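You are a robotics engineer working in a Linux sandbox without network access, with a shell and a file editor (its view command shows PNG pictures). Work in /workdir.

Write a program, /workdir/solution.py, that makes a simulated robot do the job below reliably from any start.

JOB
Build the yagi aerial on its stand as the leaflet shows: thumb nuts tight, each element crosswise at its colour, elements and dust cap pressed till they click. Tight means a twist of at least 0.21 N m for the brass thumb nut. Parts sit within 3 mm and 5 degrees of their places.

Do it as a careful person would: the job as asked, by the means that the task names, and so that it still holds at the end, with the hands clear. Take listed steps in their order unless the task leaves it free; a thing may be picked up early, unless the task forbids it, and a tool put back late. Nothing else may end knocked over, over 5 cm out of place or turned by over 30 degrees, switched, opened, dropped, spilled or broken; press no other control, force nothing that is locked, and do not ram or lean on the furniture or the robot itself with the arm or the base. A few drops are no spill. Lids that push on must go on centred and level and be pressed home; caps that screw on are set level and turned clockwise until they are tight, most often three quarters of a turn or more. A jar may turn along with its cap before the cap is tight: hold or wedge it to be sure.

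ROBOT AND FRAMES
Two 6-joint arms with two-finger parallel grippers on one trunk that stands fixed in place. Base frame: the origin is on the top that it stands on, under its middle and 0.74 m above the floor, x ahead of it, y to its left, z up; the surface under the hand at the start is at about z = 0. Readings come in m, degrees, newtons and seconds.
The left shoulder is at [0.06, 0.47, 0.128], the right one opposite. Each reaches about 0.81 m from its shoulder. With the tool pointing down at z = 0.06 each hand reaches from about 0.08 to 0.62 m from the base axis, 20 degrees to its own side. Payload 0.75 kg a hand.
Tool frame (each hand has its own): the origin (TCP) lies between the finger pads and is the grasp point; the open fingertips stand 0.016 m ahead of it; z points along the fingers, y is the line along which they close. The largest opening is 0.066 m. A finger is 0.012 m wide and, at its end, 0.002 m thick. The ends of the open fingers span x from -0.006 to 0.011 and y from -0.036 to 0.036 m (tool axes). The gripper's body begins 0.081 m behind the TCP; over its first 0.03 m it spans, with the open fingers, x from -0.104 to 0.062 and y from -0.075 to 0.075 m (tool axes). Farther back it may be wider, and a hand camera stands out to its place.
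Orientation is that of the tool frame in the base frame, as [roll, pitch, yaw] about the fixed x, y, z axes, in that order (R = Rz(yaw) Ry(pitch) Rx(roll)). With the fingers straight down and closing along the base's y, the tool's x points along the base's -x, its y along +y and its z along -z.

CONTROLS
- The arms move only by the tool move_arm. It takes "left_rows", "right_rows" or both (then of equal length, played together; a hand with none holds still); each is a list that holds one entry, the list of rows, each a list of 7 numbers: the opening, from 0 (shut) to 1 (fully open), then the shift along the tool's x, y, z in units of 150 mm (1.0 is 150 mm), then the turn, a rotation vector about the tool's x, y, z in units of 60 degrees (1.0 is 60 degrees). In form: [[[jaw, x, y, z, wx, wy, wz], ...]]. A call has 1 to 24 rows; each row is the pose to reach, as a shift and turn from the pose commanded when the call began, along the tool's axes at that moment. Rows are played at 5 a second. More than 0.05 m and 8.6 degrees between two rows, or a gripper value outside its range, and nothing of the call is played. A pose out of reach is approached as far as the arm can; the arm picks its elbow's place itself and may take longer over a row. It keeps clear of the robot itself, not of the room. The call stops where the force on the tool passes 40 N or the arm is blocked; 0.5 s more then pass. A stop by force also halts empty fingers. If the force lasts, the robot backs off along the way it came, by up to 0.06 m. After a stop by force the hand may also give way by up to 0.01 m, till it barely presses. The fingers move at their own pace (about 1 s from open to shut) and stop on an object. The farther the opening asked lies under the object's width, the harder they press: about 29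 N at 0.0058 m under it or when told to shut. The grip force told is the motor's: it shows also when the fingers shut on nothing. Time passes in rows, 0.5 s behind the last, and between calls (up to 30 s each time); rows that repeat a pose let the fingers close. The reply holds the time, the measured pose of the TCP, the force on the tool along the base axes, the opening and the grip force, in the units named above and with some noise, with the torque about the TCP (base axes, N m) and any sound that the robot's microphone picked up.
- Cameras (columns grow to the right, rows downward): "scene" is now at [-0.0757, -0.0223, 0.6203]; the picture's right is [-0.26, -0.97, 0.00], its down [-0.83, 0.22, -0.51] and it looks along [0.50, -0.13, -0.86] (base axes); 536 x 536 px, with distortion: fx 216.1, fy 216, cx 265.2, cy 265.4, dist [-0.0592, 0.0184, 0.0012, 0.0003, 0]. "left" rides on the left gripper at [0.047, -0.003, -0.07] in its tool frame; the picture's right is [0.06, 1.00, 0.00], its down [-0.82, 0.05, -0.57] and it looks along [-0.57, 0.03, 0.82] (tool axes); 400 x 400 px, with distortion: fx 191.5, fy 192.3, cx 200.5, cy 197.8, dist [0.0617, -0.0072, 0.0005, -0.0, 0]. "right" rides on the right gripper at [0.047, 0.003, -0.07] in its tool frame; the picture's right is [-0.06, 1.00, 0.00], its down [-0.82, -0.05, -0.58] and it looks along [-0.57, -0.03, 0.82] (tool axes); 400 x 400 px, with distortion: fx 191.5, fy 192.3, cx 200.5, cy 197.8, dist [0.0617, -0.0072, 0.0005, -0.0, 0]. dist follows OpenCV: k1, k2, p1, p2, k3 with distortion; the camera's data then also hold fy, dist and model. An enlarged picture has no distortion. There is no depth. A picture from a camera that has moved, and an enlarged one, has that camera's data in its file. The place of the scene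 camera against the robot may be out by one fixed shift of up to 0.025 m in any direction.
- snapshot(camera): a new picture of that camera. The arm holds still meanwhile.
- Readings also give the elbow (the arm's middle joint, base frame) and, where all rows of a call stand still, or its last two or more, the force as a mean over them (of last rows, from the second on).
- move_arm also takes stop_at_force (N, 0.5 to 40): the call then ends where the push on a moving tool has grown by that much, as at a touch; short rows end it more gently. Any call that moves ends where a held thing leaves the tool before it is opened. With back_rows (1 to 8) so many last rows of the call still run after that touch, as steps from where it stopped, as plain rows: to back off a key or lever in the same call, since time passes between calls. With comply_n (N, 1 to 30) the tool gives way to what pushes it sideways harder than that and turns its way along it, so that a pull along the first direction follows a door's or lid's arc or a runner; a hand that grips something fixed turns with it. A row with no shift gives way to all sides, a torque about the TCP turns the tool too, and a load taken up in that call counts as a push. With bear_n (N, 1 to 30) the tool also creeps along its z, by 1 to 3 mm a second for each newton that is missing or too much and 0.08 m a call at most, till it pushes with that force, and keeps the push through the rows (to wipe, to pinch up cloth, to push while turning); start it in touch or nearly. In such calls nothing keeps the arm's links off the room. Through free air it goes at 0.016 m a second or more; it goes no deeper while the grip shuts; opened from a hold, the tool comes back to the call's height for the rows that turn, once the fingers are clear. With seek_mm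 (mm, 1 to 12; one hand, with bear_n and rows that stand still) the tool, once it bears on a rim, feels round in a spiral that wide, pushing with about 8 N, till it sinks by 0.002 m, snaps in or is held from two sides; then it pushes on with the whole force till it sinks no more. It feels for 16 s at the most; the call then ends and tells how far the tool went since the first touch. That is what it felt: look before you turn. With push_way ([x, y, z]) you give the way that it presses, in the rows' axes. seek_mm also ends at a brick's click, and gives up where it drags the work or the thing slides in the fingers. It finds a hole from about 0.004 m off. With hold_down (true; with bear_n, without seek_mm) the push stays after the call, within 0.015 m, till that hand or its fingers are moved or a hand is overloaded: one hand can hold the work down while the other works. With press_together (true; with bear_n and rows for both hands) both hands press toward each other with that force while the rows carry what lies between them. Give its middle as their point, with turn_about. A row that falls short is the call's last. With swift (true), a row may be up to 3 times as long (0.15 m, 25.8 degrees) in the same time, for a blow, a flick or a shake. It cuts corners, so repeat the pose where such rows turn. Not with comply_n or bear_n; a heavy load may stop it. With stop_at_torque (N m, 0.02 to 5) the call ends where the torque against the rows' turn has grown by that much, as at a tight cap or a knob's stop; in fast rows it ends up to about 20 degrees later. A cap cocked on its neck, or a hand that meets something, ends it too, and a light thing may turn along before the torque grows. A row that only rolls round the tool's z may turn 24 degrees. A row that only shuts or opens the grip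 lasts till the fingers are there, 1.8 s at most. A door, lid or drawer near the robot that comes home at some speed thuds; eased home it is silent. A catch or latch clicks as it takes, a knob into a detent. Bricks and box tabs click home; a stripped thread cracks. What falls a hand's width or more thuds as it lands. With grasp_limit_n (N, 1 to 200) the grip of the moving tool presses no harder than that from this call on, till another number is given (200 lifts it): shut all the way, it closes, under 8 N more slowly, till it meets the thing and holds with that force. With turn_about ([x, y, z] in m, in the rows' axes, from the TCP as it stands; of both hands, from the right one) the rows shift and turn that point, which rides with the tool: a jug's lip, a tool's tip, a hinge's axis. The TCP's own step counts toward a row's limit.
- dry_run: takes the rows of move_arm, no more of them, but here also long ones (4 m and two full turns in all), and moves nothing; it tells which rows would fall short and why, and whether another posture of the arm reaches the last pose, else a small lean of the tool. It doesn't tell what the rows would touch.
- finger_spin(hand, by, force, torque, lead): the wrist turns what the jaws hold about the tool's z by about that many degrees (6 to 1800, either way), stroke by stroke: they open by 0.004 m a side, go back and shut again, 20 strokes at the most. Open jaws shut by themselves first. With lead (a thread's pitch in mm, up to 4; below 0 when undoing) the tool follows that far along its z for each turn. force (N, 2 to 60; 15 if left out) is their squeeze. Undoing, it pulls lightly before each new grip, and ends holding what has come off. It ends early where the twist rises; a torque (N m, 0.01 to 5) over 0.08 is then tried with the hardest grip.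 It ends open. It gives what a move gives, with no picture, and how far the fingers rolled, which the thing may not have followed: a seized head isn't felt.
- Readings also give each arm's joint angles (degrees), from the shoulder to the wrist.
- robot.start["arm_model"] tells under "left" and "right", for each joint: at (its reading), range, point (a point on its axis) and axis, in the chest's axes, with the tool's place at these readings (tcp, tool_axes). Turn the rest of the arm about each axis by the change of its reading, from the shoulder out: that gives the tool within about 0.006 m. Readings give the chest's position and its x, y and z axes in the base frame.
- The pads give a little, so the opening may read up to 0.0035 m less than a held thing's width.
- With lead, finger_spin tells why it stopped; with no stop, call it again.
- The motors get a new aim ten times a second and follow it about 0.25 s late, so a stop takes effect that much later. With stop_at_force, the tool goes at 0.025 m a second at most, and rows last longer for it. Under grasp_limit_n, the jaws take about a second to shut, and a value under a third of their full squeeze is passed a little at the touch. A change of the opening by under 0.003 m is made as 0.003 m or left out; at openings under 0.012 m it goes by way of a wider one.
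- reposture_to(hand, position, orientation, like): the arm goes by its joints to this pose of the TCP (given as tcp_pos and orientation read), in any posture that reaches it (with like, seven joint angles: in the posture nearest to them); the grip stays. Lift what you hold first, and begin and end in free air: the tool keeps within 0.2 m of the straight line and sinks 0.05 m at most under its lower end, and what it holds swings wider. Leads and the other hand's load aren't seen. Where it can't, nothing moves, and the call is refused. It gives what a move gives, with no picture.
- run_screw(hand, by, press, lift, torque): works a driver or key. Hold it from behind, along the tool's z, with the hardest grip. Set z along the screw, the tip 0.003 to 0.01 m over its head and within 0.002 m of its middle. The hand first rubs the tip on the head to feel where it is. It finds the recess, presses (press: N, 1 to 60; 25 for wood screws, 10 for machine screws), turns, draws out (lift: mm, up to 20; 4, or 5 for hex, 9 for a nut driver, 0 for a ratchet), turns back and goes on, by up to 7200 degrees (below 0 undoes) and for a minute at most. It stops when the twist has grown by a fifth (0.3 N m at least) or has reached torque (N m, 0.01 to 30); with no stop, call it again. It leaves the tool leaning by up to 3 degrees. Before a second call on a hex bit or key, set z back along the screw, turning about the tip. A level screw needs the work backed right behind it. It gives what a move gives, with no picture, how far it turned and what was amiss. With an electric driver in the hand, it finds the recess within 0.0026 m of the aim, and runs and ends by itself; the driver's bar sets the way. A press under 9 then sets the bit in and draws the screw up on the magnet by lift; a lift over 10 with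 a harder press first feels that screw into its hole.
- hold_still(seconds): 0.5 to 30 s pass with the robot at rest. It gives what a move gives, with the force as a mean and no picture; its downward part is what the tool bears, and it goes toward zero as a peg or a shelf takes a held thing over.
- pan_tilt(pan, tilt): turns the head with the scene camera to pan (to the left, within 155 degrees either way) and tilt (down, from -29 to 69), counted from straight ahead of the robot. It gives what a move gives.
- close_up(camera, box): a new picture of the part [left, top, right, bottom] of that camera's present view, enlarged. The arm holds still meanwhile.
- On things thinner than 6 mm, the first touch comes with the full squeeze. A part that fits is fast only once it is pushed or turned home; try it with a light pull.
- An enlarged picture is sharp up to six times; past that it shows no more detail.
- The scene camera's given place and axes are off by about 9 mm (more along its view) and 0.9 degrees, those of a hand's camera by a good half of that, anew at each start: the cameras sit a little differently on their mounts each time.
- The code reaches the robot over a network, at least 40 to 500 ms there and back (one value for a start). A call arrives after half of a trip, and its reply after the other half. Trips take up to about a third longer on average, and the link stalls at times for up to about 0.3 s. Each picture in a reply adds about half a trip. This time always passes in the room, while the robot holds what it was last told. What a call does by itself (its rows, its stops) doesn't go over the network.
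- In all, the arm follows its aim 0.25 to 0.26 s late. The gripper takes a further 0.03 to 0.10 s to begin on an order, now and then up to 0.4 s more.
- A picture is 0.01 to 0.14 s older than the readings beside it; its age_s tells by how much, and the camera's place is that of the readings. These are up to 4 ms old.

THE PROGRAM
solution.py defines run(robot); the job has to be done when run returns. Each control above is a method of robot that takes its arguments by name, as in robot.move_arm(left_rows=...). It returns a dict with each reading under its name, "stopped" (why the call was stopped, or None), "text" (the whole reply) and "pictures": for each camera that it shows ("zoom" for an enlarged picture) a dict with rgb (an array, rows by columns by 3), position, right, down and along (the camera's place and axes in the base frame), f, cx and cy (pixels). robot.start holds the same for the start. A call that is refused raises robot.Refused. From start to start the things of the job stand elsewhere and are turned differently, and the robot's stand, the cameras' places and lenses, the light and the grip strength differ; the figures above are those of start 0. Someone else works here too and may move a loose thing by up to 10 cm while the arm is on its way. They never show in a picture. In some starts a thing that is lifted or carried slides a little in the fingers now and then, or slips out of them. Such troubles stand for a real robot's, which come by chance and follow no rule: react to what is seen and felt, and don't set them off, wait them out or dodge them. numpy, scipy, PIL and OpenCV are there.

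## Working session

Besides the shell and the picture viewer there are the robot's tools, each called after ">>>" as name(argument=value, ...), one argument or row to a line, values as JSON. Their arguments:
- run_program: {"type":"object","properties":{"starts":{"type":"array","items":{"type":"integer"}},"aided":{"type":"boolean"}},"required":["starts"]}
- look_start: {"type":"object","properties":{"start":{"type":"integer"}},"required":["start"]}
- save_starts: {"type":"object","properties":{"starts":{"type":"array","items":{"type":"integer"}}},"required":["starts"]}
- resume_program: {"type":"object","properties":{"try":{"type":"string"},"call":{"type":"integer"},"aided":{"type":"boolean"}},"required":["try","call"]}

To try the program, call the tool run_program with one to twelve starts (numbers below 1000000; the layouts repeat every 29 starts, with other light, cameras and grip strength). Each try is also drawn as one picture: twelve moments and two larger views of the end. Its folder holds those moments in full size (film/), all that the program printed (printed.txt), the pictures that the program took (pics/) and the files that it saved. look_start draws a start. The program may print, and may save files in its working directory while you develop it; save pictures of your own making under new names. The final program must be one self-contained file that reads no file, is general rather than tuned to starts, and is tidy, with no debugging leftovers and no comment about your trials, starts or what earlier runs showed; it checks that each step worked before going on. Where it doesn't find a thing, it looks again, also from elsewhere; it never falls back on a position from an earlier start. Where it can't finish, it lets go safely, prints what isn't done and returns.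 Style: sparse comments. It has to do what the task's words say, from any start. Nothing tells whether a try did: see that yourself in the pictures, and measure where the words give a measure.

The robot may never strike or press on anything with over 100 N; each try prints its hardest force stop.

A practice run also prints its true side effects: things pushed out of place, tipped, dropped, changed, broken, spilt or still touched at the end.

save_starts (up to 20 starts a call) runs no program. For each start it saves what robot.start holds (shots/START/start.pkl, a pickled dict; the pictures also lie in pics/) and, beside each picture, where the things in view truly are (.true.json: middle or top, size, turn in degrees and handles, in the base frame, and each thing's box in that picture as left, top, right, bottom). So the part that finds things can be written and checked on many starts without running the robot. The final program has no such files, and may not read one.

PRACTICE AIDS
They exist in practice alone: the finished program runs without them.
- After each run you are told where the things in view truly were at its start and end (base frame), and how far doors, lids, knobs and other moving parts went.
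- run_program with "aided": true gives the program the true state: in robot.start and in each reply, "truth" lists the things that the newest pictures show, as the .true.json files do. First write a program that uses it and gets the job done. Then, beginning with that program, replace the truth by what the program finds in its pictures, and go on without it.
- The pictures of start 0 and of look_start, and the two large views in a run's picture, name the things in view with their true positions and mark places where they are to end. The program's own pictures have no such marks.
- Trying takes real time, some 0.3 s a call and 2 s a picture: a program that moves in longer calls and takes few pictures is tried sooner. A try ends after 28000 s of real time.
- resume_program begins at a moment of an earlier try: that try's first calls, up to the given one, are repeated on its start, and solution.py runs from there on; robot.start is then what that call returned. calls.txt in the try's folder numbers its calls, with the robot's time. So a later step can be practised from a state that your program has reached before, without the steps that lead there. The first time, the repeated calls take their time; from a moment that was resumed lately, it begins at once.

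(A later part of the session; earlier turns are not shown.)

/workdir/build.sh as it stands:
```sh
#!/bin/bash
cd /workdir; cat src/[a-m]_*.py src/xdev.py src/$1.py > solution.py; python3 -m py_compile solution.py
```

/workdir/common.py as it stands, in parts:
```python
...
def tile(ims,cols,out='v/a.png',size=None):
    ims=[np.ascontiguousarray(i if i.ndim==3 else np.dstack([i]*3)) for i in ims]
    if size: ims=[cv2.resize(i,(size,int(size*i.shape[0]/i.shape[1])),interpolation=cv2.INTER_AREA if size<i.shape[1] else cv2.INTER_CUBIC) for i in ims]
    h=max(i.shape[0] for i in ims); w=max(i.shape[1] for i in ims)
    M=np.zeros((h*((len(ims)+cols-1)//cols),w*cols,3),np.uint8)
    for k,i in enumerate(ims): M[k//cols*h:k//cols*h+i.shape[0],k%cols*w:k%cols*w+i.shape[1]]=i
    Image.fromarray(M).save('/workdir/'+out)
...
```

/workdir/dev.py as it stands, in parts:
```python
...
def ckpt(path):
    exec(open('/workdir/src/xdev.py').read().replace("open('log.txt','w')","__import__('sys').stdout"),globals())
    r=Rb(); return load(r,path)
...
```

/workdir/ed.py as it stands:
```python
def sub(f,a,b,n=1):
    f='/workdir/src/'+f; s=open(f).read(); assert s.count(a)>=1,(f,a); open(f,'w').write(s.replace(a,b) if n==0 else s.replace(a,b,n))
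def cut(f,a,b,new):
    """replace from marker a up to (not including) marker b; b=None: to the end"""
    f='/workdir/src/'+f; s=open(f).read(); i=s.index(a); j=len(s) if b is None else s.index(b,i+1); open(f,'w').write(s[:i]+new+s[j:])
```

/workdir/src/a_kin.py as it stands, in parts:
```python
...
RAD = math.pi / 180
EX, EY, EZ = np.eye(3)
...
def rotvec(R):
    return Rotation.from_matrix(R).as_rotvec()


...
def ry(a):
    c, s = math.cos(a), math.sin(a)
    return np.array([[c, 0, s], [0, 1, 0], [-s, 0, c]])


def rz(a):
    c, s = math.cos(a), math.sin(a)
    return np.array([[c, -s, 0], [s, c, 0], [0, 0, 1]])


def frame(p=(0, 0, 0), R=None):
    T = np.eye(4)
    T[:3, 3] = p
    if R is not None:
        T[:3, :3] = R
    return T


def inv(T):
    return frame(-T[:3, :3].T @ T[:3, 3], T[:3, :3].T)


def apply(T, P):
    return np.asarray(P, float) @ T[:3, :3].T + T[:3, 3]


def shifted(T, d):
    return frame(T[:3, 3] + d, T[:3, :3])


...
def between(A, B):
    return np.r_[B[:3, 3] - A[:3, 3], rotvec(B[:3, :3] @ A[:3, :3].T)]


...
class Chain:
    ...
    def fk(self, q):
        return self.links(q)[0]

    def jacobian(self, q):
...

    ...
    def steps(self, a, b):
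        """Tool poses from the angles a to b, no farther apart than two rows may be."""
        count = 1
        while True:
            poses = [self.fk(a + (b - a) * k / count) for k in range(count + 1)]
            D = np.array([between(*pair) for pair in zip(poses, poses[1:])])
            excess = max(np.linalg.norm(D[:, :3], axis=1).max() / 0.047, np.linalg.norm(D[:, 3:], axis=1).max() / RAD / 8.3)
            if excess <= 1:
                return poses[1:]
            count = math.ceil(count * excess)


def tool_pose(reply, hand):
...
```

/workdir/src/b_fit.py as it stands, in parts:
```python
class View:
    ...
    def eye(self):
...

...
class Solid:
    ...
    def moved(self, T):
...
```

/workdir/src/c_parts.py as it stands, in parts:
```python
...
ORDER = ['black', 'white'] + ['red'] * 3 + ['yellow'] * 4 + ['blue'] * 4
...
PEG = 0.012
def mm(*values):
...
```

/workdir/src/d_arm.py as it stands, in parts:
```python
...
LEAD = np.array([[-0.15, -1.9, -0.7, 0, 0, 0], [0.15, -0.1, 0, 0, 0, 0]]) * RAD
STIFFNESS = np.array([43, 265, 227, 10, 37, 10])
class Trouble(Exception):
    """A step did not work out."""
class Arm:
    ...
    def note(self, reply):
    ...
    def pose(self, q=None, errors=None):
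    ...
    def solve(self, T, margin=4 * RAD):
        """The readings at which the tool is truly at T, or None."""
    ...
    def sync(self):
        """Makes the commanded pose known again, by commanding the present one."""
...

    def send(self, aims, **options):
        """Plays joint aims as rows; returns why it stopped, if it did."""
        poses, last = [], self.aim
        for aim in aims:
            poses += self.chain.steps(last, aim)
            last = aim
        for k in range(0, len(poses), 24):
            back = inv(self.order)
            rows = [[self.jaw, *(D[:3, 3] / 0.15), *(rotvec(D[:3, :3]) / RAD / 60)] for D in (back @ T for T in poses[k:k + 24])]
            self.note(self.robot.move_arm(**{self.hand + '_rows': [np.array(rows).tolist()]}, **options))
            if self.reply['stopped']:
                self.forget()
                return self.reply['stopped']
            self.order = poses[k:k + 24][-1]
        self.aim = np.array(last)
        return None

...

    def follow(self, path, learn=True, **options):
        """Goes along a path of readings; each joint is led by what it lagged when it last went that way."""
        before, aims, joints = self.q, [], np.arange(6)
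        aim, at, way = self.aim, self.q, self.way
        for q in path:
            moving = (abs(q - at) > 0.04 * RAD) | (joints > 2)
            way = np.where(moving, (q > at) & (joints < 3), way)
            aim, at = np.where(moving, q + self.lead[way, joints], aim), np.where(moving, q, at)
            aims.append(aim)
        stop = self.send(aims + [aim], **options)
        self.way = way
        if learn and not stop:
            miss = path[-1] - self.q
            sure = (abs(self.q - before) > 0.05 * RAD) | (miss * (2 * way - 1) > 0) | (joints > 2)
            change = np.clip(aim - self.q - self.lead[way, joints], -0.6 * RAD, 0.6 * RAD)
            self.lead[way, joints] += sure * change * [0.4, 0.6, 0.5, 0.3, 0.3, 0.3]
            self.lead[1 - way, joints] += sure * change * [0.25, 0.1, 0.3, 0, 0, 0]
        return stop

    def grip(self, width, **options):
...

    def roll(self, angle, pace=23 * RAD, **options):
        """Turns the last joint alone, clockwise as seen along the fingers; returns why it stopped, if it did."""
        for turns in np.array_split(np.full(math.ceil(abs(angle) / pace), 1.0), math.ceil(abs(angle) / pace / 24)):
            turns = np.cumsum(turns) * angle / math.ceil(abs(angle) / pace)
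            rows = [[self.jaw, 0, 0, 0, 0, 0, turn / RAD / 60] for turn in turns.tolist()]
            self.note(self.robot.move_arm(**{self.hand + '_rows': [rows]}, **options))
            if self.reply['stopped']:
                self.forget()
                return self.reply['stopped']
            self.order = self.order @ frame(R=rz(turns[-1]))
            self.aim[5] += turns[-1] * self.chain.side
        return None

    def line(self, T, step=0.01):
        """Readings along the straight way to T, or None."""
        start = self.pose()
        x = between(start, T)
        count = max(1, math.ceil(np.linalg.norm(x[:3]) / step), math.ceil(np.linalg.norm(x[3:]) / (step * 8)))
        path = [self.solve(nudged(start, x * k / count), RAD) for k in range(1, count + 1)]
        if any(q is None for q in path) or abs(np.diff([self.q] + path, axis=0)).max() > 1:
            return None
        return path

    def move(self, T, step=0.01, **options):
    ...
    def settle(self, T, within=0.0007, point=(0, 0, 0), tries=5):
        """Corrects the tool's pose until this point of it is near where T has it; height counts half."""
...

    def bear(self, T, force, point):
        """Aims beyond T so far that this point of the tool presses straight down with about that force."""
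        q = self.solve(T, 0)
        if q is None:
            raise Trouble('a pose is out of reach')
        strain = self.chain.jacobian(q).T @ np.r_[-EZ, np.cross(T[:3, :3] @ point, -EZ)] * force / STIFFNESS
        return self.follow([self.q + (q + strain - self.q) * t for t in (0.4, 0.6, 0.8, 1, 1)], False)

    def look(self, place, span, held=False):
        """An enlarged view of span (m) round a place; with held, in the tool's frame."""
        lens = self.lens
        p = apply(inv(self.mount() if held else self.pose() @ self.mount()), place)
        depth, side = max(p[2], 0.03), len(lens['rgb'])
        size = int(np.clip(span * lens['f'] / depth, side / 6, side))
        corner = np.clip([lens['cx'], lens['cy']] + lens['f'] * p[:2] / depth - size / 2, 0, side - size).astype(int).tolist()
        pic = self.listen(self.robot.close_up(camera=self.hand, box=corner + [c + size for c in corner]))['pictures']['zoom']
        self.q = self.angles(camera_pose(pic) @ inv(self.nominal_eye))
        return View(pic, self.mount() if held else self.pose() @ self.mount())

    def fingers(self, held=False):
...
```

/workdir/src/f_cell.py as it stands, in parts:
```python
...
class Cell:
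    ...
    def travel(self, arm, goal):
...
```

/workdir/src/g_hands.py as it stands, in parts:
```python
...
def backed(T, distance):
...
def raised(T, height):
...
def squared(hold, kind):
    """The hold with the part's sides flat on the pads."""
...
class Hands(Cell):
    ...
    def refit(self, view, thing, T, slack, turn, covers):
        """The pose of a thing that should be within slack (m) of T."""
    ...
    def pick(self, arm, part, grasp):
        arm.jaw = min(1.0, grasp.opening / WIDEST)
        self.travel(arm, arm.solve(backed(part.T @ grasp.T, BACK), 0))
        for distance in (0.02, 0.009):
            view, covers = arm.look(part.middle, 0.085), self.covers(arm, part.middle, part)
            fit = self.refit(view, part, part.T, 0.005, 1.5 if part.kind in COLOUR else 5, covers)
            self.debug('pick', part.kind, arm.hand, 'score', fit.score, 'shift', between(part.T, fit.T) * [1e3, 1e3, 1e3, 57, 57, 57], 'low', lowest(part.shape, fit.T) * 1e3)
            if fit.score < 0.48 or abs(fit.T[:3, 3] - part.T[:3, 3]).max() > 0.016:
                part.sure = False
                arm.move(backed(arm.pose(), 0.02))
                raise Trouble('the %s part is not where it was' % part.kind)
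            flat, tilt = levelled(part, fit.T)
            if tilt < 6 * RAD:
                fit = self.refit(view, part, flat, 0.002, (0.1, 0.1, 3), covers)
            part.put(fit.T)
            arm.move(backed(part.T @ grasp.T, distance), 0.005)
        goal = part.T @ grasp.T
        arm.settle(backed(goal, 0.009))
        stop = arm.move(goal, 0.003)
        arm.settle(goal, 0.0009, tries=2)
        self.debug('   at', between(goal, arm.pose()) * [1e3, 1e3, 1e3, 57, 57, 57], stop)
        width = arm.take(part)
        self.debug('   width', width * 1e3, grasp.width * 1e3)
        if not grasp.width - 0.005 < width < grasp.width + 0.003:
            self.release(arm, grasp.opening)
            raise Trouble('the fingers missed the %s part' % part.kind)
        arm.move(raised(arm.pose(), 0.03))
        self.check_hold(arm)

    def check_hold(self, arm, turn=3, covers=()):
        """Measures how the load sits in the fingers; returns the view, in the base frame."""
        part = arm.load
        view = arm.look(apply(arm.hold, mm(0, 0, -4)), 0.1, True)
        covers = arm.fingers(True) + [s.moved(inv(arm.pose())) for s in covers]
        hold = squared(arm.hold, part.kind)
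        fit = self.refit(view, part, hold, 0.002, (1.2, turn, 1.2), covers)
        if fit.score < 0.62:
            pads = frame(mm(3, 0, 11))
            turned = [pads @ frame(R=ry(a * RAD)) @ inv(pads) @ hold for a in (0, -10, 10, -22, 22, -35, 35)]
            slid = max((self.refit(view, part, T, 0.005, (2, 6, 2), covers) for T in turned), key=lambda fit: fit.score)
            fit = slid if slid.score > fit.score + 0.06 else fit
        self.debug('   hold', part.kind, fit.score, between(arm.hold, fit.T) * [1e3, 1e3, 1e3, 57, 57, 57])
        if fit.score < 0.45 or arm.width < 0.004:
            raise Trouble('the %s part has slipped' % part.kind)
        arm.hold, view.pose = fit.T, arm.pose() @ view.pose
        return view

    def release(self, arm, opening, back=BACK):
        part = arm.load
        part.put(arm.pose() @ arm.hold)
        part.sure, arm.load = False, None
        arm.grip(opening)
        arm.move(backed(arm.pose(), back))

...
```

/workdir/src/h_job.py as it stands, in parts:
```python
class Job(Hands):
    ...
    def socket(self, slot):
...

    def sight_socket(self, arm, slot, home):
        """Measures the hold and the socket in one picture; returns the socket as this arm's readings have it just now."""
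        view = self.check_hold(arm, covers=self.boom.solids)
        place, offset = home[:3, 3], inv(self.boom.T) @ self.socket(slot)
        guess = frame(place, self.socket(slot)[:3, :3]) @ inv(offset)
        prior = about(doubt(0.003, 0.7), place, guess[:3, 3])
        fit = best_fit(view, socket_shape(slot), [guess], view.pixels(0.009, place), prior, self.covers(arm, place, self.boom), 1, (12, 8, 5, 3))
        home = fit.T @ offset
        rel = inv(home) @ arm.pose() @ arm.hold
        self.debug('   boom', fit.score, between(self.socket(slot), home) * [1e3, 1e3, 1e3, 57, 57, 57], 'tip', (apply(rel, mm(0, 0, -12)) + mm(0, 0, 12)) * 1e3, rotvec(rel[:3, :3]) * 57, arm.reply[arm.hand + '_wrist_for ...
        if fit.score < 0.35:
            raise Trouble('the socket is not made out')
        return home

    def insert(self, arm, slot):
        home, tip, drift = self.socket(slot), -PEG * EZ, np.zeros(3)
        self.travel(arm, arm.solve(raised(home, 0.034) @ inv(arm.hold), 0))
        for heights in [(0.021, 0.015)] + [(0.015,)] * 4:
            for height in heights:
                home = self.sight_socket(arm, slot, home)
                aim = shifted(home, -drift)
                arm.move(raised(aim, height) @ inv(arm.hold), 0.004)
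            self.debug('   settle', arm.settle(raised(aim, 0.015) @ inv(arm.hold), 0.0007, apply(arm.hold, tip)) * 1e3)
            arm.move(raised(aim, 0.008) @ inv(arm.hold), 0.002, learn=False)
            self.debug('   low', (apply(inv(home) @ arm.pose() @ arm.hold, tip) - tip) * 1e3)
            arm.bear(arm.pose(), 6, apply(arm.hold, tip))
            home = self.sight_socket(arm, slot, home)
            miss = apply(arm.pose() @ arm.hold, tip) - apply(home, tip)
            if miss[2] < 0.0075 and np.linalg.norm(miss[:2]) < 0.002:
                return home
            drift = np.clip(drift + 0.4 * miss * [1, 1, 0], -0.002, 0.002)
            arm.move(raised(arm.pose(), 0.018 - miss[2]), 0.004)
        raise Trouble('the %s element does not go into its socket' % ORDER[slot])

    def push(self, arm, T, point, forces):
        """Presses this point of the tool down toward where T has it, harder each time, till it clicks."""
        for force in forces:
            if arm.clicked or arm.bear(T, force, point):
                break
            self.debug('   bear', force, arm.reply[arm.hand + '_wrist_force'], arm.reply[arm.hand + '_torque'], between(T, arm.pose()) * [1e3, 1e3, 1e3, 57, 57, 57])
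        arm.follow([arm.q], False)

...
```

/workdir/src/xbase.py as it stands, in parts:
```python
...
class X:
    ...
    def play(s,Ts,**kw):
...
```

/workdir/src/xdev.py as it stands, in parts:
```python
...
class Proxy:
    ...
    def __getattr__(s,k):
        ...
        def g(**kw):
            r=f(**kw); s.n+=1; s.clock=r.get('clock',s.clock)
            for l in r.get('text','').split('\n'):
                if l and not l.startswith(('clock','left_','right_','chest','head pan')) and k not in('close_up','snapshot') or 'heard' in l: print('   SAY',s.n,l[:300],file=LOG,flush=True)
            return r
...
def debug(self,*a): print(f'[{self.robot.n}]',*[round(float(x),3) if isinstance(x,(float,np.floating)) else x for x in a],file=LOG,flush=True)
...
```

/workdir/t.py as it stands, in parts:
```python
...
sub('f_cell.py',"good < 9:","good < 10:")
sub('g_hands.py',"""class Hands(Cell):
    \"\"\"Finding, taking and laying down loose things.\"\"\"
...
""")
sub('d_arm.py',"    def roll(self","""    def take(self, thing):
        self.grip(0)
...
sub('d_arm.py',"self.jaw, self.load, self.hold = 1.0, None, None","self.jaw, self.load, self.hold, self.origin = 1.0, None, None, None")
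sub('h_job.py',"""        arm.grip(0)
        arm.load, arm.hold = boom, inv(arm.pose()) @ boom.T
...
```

```bash
cd /workdir && cat $(ls -d runs/* | tail -1)/log.txt | grep -vE "joints allow|stops so far" | sed -E 's/aim\+.*lag/lag/' | cut -c1-200 | tail -70
```

```text
      want [-136.48  -59.65   50.58   -0.82    8.45   25.76] lag [-0.16 -1.34  0.1   0.09  0.05  0.43] miss [-1.22  3.34  6.83] 2
      want [  77.76   29.3     2.94    2.92  -28.81 -110.74] lag [ 0.11 -0.11  0.19 -0.2  -0.35 -0.22] miss [-0.32 -0.36  1.13] 1
[701] fetch yellow [474.09 425.03   8.46] cost 9
[701] restage yellow left width 0.018 open 0.032 from [474.09 425.03   8.46] to [210.   -48.66   6.  ]
      want [ -1.42   4.82   5.61   1.52 -11.73 -33.26] lag [-0.22 -0.28  0.41 -0.1  -0.47 -0.2 ] miss [ 0.4  -0.28  0.26] 1
[703] pick yellow left score 0.721 shift [ 0.45 -0.38 -1.05  0.68  1.37 -0.04] low 1.374
      want [ 0.81  2.43 -0.38 -1.51 -0.8   1.35] lag [ 0.21 -0.16 -0.61 -0.74 -0.15  0.59] miss [ 0.65 -1.2   0.71] 4
[705] pick yellow left score 0.716 shift [-0.01  0.05 -0.32 -0.41  0.14 -0.01] low 1.266
      want [ 0.07  1.27  0.54 -0.46 -1.48  0.51] lag [ 0.1  -0.3   0.43 -0.62 -0.41  0.35] miss [-0.1  -1.15 -0.21] 3
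      want [-0.   -0.12  0.14 -0.38 -0.19  0.32] lag [ 0.11 -2.02  0.31 -0.4  -0.31  0.19] miss [-0.74 -0.07 -1.49] 1
      want [-0.   -0.18 -0.04 -0.05 -0.04  0.07] lag [ 0.1  -2.08 -0.29 -0.47 -0.32  0.21] miss [ 1.64 -0.53  0.48] 1
      want [-0.01 -0.13  0.32 -0.1  -0.03  0.07] lag [-0.01 -2.1   0.16 -0.23 -0.11 -0.09] miss [-1.21 -0.22 -1.74] 1
      want [-0.12 -0.08 -0.27  0.17  0.19 -0.26] lag [-0.24 -2.17 -0.33 -0.18 -0.36 -0.09] miss [0.68 0.28 0.18] 1
      want [-0.02 -0.1   0.2   0.17 -0.12 -0.17] lag [-0.16 -2.17  0.25 -0.36 -0.25  0.17] miss [-0.64  0.34 -0.76] 1
      want [ 0.06  0.88  0.43 -0.06 -1.44  0.13] lag [ 0.13 -0.31  0.32 -0.43 -0.41  0.2 ] miss [-0.36  0.21  0.08] 3
[712]    at [-0.36  0.21  0.08 -0.08  0.13  0.  ] None
[713]    width 16.9 18.0
      want [ 0.   -2.94 -1.98 -0.01  4.93  0.02] lag [ 0.1  -2.34 -0.64 -0.36  0.03  0.16] miss [-0.17 -0.39 -2.15] 3
[715]    hold yellow 0.655 [ 0.55 -0.06  0.43 -0.11 -1.05  0.68]
      want [ 67.73  19.88 -32.98  -0.31  12.29 -20.48] lag [ 0.21 -0.35  0.68 -0.1  -0.63  0.16] miss [ 1.95 -0.07  1.9 ] 2
[717]    hold yellow 0.66 [ 0.01  0.09 -0.02 -0.22  0.42 -0.27]
      want [ 0.09  1.58  0.81  0.27 -1.95 -0.31] lag [ 0.29 -0.39  0.72 -0.2  -0.51 -0.01] miss [ 1.7  -0.17  0.85] 2
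      want [ 0.15  0.54  0.8   0.07 -1.3  -0.14] lag [ 0.3  -0.38  0.8  -0.17 -0.45 -0.06] miss [ 1.32 -0.5   0.94] 4
      want [ 0.03 -2.36 -2.7   0.01  5.07 -0.01] lag [ 0.11 -2.73 -0.36 -0.25  0.15  0.01] miss [ 0.08 -0.98 -4.51] 4
[721] fetch yellow [204.75 -39.57   6.  ] cost 0.955
      want [-145.01  -54.76   26.09   -2.58   26.41  162.69] lag [-0.36 -1.4  -0.01  0.07 -0.09  0.05] miss [-1.39 -4.3   1.85] 2
      want [155.69  74.32 -49.4  -23.29   9.43 -39.82] lag [ 0.05 -0.23 -0.3  -0.34  0.38  0.26] miss [-0.97  0.4   0.61] 2
[726] pick yellow right score 0.708 shift [-0.86 -0.1   4.18 -0.02 -1.3   0.4 ] low 3.761
      want [-0.43 -1.85  5.22 -0.01 -2.99  0.86] lag [-0.2  -2.71 -0.26 -0.31  0.14  0.23] miss [-1.35 -1.04 -4.38] 3
[728] pick yellow right score 0.7 shift [ 0.3   0.05 -0.17 -0.04 -1.53 -0.09] low 3.671
      want [-0.57 -1.35  3.28  0.15 -2.39  0.72] lag [-0.28 -3.08  0.38 -0.15 -0.39  0.24] miss [-1.14  0.11 -1.6 ] 2
      want [-0.12 -0.55  0.58  0.   -0.53  0.03] lag [-0.25 -2.78 -0.08 -0.15 -0.18  0.19] miss [-0.54 -0.9   0.39] 1
      want [-0.05  0.08 -0.17  0.01 -0.16 -0.02] lag [-0.17 -0.38 -0.68 -0.22  0.01 -0.09] miss [ 0.27 -0.    0.21] 1
      want [-0.3  -0.58  2.59 -0.04 -1.89  0.22] lag [-0.23 -2.74  0.03 -0.08  0.05  0.02] miss [0.18 0.67 0.65] 4
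[732]    at [ 0.18  0.67  0.65  0.22 -0.16  0.02] None
[733]    width 16.9 18.0
      want [ 0.   -2.25 -1.61 -0.45  3.52 -1.64] lag [-0.16 -2.93 -0.49 -0.28  0.13  0.  ] miss [-0.26  0.78 -1.27] 3
[735]    hold yellow 0.686 [ 0.4  -0.64  0.28  0.21  0.1   0.32]
      want [-30.52 -37.6   55.7   90.19 -76.87 -49.97] lag [ 0.2  -0.09 -0.29 -0.35 -0.18  0.48] miss [-0.34 -1.9   0.78] 2
[738]    hold yellow 0.805 [ 1.93 -0.07  1.19  0.07  0.19 -0.79]
[738]    boom 0.774 [-0.93 -1.03  2.72  0.2   0.03  0.18] tip [ 0.03 -1.18 29.95] [-0.88  0.33  0.35] [1.1, -0.2, 3.1]
      want [-0.13  0.96  0.83  3.45 -0.27 -2.98] lag [-0.12 -0.24 -0.02  0.38 -0.24 -0.  ] miss [-0.04 -0.48 -0.31] 3
[740]    hold yellow 0.81 [-0.01  0.01 -0.06 -0.03 -0.33  0.04]
[740]    boom 0.752 [-0.81 -1.27  3.17  0.13  0.13  0.42] tip [ 0.77 -0.32 20.65] [-0.38 -0.09 -0.07] [-0.2, -1.4, 3.8]
      want [-0.15  0.61  0.32  1.27  0.08 -1.39] lag [-0.13 -0.14 -0.24 -0.53 -0.02  0.56] miss [-0.05 -0.26  0.33] 2
[741]    settle 0.23
      want [ 0.02  0.87  0.28  1.52 -0.32 -1.87] lag [-0.05  0.02 -0.17 -0.63 -0.19  0.52] miss [0.43 0.15 2.23] 4
[742]    low [ 0.43 -0.39 10.29]
      want [ 0.    0.65  0.56 -2.83 -0.18 -0.01] lag [-0.2   0.02  0.3  -1.17 -0.08  0.56] miss [0.58 3.71 5.77] 5
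[744]    hold yellow 0.762 [-0.59 -0.01  0.59  0.08 -1.72  0.03]
[744]    boom 0.736 [-0.53 -1.37  3.01  0.15  0.14  0.32] tip [-0.23  0.15  3.45] [-1.32 -0.7   1.09] [3.0, 6.5, 6.2]
   SAY 745 heard: snap
      want [ 0.09  1.54  0.32 -5.42 -0.21  2.93] lag [-0.16  1.22  0.66 -1.68 -0.02 -0.18] miss [ 1.87  7.14 18.76] 5
[745]    bear 9 [1.7, 6.4, 13.4] [0.17, 0.2, -0.12] [-1.15 -1.91  0.12 -0.97 -1.68  1.32]
      want [0. 0. 0. 0. 0. 0.] lag [-0.15  1.15  0.73 -0.17 -0.06 -0.23] miss [ 0.3   0.2  -0.19] 1
   SAY 747 right hand out of reach, approached as far as the arm can: row 1 (row 1: the arm can't take that pose from this posture; short by 0.0 m and 3.0 degrees)
      want [-2.12 -4.96  2.69 -3.32  2.54  2.45] lag [-0.13 -1.28 -2.86 -7.93  2.11  8.96] miss [-0.83 -1.77  5.78] 3
```

```bash
cd /workdir && python3 - <<'EOF'
from ed import *
cut('d_arm.py','    def send(','    def follow(','''    def play(self, rows, order, **options):
        """Plays rows that end at the pose order; returns why they stopped, if they did."""
        reply = self.note(self.robot.move_arm(**{self.hand + '_rows': [np.array(rows).tolist()]}, **options))
        if reply['stopped']:
            self.aim, self.order, self.synced = self.q.copy(), tool_pose(reply, self.hand), False
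        elif 'out of reach' in reply['text']:
            self.sync()
        else:
            self.order = order
        return reply['stopped']

    def send(self, aims, **options):
        """Plays joint aims as rows."""
        legs = [step for a, b in zip([self.aim] + aims, aims) for step in self.chain.steps(a, b)]
        for k in range(0, len(legs), 24):
            if k and self.order is not legs[k - 1][1]:
                return self.send([q for q, _ in legs[k:]], **options)
            back, (aim, order) = inv(self.order), legs[k:k + 24][-1]
            self.aim = aim
            rows = [[self.jaw, *(D[:3, 3] / 0.15), *(rotvec(D[:3, :3]) / RAD / 60)] for D in (back @ T for _, T in legs[k:k + 24])]
            if self.play(rows, order, **options):
                return self.reply['stopped']
        return None

''')
sub('a_kin.py','''        """Tool poses from the angles a to b, no farther apart than two rows may be."""''','''        """Angles and tool poses from the angles a to b, no farther apart than two rows may be."""''')
sub('a_kin.py',"""            poses = [self.fk(a + (b - a) * k / count) for k in range(count + 1)]
""","""            angles = np.linspace(a, b, count + 1)
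            poses = [self.fk(q) for q in angles]
""")
sub('a_kin.py',"return poses[1:]","return list(zip(angles, poses))[1:]")
cut('d_arm.py','    def roll(','    def line(','''    def roll(self, angle, pace=23 * RAD, **options):
        """Turns the last joint alone, clockwise as seen along the fingers."""
        count = max(1, math.ceil(abs(angle) / pace))
        for chunk in np.array_split(np.full(count, angle / count), math.ceil(count / 24)):
            turns = np.cumsum(chunk)
            self.aim = self.aim + np.eye(6)[5] * turns[-1] * self.chain.side
            if self.play([[self.jaw, 0, 0, 0, 0, 0, turn / RAD / 60] for turn in turns], self.order @ frame(R=rz(turns[-1])), **options):
                return self.reply['stopped']
        return None

''')
sub('d_arm.py',"""            self.lead[1 - way, joints] += sure * change * [0.25, 0.1, 0.3, 0, 0, 0]
""","""            self.lead[1 - way, joints] += sure * change * [0.25, 0.1, 0.3, 0, 0, 0]
            self.synced &= bool(abs(self.lead - LEAD).max() < 1.7 * RAD)
""")
sub('xdev.py',"'chest','head pan'))","'chest','head pan','stops so far')) and 'joints allow' not in l")
EOF
cat > t1.py <<'EOF'
from dev import *
c=ckpt('runs/032_start1/ck_s11.pkl'); c.robot.n=0
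F=sorted(glob.glob('runs/032_start1/pics/*_zoom.png'),key=lambda f:int(f.split('/')[-1].split('_')[0]))
calls=[int(l.split()[0]) for l in open('runs/032_start1/calls.txt') if 'close_up' in l and int(l.split()[0])>545]
print(len(F),len(calls))
m=dict(zip(calls[::-1],F[::-1]))
ims=[np.array(Image.open(m[k]).convert('RGB')) for k in (618,624,626,633,635,640,646,653)]
tile(ims,4,size=400)
EOF
python3 t1.py; sed -n '/STEP 12/,/STEP 13/p' runs/032_start1/log.txt | cut -c1-200
```

```text
121 121
[601] STEP 12 press in element 7 (yellow)
[604] fetch yellow [ 204.68 -177.94    7.18] cost 0.718
[606] pick yellow right score 0.718 shift [-1.38  1.38  1.68 -0.14 -1.15  0.02] low 2.414
[608] pick yellow right score 0.701 shift [ 0.37 -0.39  0.04 -0.11 -0.96  0.05] low 2.469
[611]    at [ 0.39 -0.22 -0.45 -0.03 -0.09 -0.06] None
[612]    width 16.9 18.0
[614]    hold yellow 0.647 [-0.39 -0.35 -0.2  -0.03 -0.39  0.31]
[616]    hold yellow 0.734 [ 0.16 -0.04 -0.31  0.08  2.59  0.05]
[616]    boom 0.738 [-1.77 -0.97  3.55  0.23  0.08  0.25] tip [ 0.49 -0.91 28.3 ] [-0.38  3.31  0.06] [1.5, 0.4, 2.9]
[618]    hold yellow 0.742 [ 0.1  -0.01 -0.12  0.04  1.02 -0.05]
[618]    boom 0.746 [-1.46 -1.21  3.74  0.12  0.17  0.46] tip [ 0.3  -0.42 19.31] [-0.41  1.49 -0.53] [0.0, 1.2, 4.0]
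[621]    settle 0.426
[622]    low [-0.3  -0.18 10.83]
[624]    hold yellow 0.695 [-0.3  -0.01  0.2   0.12  2.11 -0.32]
[624]    boom 0.628 [-1.46 -1.03  3.37  0.23  0.19  0.37] tip [-2.84  0.22  4.93] [-1.94  3.28  0.97] [2.5, 8.5, 6.8]
[626]    hold yellow 0.698 [ 0.19  0.04 -0.36 -0.   -0.16  0.05]
[626]    boom 0.722 [-1.71 -1.44  3.58  0.16  0.17  0.43] tip [-2.78 -0.41 13.46] [-1.83  3.6   0.61] [0.6, 0.4, -5.0]
[630]    settle 0.328
[631]    low [ 1.35 -0.67 11.22]
[633]    hold yellow 0.644 [-0.85 -0.05  0.43  0.06  0.63 -0.26]
[633]    boom 0.681 [-1.73 -1.46  3.45  0.13  0.15  0.42] tip [ 1.78 -0.69 11.87] [-1.55  1.03  0.92] [0.1, 1.9, 10.7]
[635]    hold yellow 0.655 [ 0.09  0.06 -0.13 -0.21 -0.31 -0.17]
[635]    boom 0.7 [-1.34 -1.58  3.67  0.13  0.2   0.5 ] tip [ 3.1  -2.64 16.6 ] [-1.55  0.76  1.08] [-0.5, 0.8, -6.3]
[637]    settle 0.27
[638]    low [ 1.09 -0.39 11.18]
[640]    hold yellow 0.805 [ -1.37  -0.21   1.71   0.06 -13.38   0.14]
[640]    boom 0.649 [-1.35 -1.46  3.43  0.19  0.19  0.44] tip [ 5.39 -0.78 11.99] [ -1.6  -12.93   0.59] [1.5, 4.0, 9.7]
[642]    hold yellow 0.783 [-0.09 -0.03  0.18 -0.04  0.43 -0.04]
[642]    boom 0.676 [-1.42 -1.59  3.54  0.1   0.07  0.5 ] tip [ 5.81 -2.92 19.76] [ -1.68 -12.52   0.16] [0.2, -0.3, -5.9]
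[643]    settle 0.587
[644]    low [-1.6   1.34  9.71]
[646]    hold yellow 0.751 [-0.2   0.01 -0.1   0.12 -1.47 -0.04]
[646]    boom 0.782 [-1.57 -1.27  3.76  0.18  0.14  0.4 ] tip [-0.53  0.51  9.72] [-1.22 -1.04  0.97] [4.4, 9.2, 8.6]
[648]    hold yellow 0.815 [ 0.03  0.01  0.11 -0.05  0.6  -0.01]
[648]    boom 0.773 [-1.74 -1.56  3.94  0.12  0.15  0.39] tip [ 0.4   0.29 16.03] [-1.23 -0.5   1.1 ] [0.8, 1.5, -6.2]
[650]    settle 0.613
[651]    low [-0.85  1.21  9.62]
[653]    hold yellow 0.719 [-1.32  0.02  0.53 -0.05 -5.19  0.34]
[653]    boom 0.799 [-1.62 -1.47  4.    0.18  0.1   0.3 ] tip [-0.57  0.36  5.72] [-0.95 -3.73  0.73] [2.8, 7.7, 6.5]
[654]    bear 9 [0.0, -0.7, 14.6] [0.18, 0.24, 0.1] [-1.02 -2.05  0.66 -0.94 -1.55  1.16]
   SAY 655 heard: snap
[655]    bear 15 [5.0, 15.9, 16.1] [0.26, 0.33, 0.07] [-0.8  -2.54 -0.11 -1.49 -2.41  1.64]
[658] CHECKPOINT s12 calls 658 clock 1043.5 real 221 cpu 8
[658] STEP 13 press in element 8 (yellow)
```

View /workdir/v/a.png

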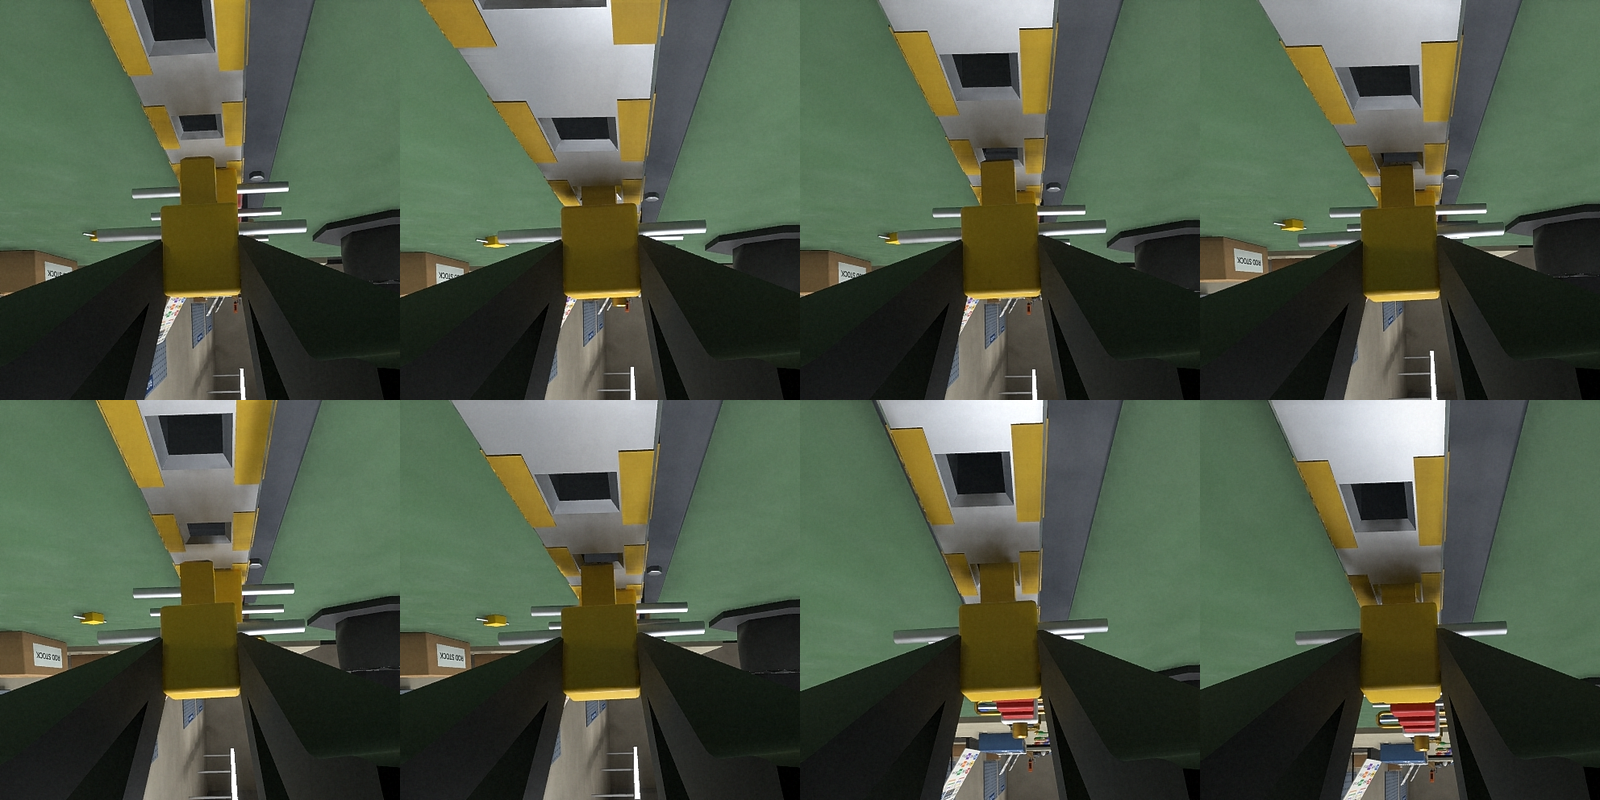

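```bash
cd /workdir && python3 - <<'EOF'
from ed import *
cut('g_hands.py','    def check_hold(','    def release(','''    def check_hold(self, arm, turn=0.7, covers=()):
        """Measures how the load sits in the fingers; returns the view, in the base frame."""
        part = arm.load
        view = arm.look(apply(arm.hold, mm(0, 0, -4)), 0.1, True)
        covers = arm.fingers(True) + [s.moved(inv(arm.pose())) for s in covers]
        hold, pads = squared(arm.hold, part.kind), frame(mm(3, 0, 11))
        fit = self.refit(view, part, hold, 0.002, (1.2, turn, 1.2), covers)
        angles = (0, -10, 10, -22, 22, -35, 35) if fit.score < 0.62 else (0, -8, 8)
        slid = max((self.refit(view, part, pads @ frame(R=ry(a * RAD)) @ inv(pads) @ hold, 0.005, (2, 5, 2), covers) for a in angles), key=lambda f: f.score)
        self.debug('   hold', part.kind, fit.score, between(arm.hold, fit.T) * [1e3, 1e3, 1e3, 57, 57, 57], 'loose', slid.score, between(arm.hold, slid.T)[[0, 2, 4]] * [1e3, 1e3, 57])
        fit = slid if slid.score > fit.score + 0.06 else fit
        if fit.score < 0.45 or arm.width < 0.004:
            raise Trouble('the %s part has slipped' % part.kind)
        arm.hold, view.pose = fit.T, arm.pose() @ view.pose
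        return view

''')
sub('h_job.py',"def sight_socket(self, arm, slot, home):","def sight_socket(self, arm, slot, home, turn=0.7):")
sub('h_job.py',"self.check_hold(arm, covers=self.boom.solids)","self.check_hold(arm, turn, self.boom.solids)")
cut('h_job.py','    def insert(','    def push(','''    def insert(self, arm, slot):
        """Lowers the held element till its peg stands in the socket; returns the socket's pose."""
        home, tip, drift = self.socket(slot), -PEG * EZ, np.zeros(3)
        self.travel(arm, arm.solve(raised(home, 0.034) @ inv(arm.hold), 0))
        home = self.sight_socket(arm, slot, home)
        for tries in range(6):
            arm.move(raised(home, 0.018) @ inv(arm.hold), 0.004)
            home = self.sight_socket(arm, slot, home, 3 if tries else 1)
            aim = shifted(home, -drift)
            arm.move(raised(aim, 0.015) @ inv(arm.hold), 0.004)
            self.debug('   settle', arm.settle(raised(aim, 0.015) @ inv(arm.hold), 0.0008, apply(arm.hold, tip)) * 1e3)
            arm.move(raised(aim, 0.008) @ inv(arm.hold), 0.002, learn=False)
            self.debug('   low', (apply(inv(home) @ arm.pose() @ arm.hold, tip) - tip) * 1e3)
            for force, stir in ((6, 0), (8, 0.0012)):
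                arm.bear(arm.pose(), force, apply(arm.hold, tip), stir)
                home = self.sight_socket(arm, slot, home, 2)
                T = arm.pose() @ arm.hold
                miss = apply(T, tip) - apply(home, tip)
                if miss[2] < 0.0075 and np.linalg.norm((T - home)[:2, 3]) < 0.004:
                    return home
                if np.linalg.norm(miss[:2]) > 0.002:
                    break
            drift = np.clip(drift + 0.3 * miss * [1, 1, 0], -0.0015, 0.0015)
            arm.move(raised(arm.pose(), 0.017 - miss[2]), 0.004, learn=False)
        raise Trouble('the %s element does not go into its socket' % ORDER[slot])

''')
cut('d_arm.py','    def bear(','    def look(','''    def bear(self, T, force, point, stir=0.0):
        """Aims beyond T so far that this point of the tool presses straight down with about that force; it may circle by stir (m)."""
        circle = [self.solve(shifted(T, rz(a * RAD) @ EX * stir * (a < 400)), 0) for a in (range(0, 500, 60) if stir else (0, 0))]
        if any(q is None for q in circle):
            raise Trouble('a pose is out of reach')
        strain = self.chain.jacobian(circle[-1]).T @ np.r_[-EZ, np.cross(T[:3, :3] @ point, -EZ)] * force / STIFFNESS
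        return self.follow([self.q + (circle[-1] + strain - self.q) * t for t in (0.4, 0.6, 0.8)] + [q + strain for q in circle], False)

''')
sub('g_hands.py',"""        stop = arm.move(goal, 0.003)
        arm.settle(goal, 0.0009, tries=2)
        self.debug('   at', between(goal, arm.pose()) * [1e3, 1e3, 1e3, 57, 57, 57], stop)
""","""        arm.move(goal, 0.003)
        miss = arm.settle(goal, 0.0009, tries=2)
        self.debug('   at', between(goal, arm.pose()) * [1e3, 1e3, 1e3, 57, 57, 57], arm.reply[arm.hand + '_wrist_force'])
        if miss > 0.0025:
            part.sure = False
            arm.move(backed(arm.pose(), 0.03), learn=False)
            raise Trouble('the fingers do not get round the %s part' % part.kind)
""")
EOF
./build.sh x5
```

```text
(no output)
```

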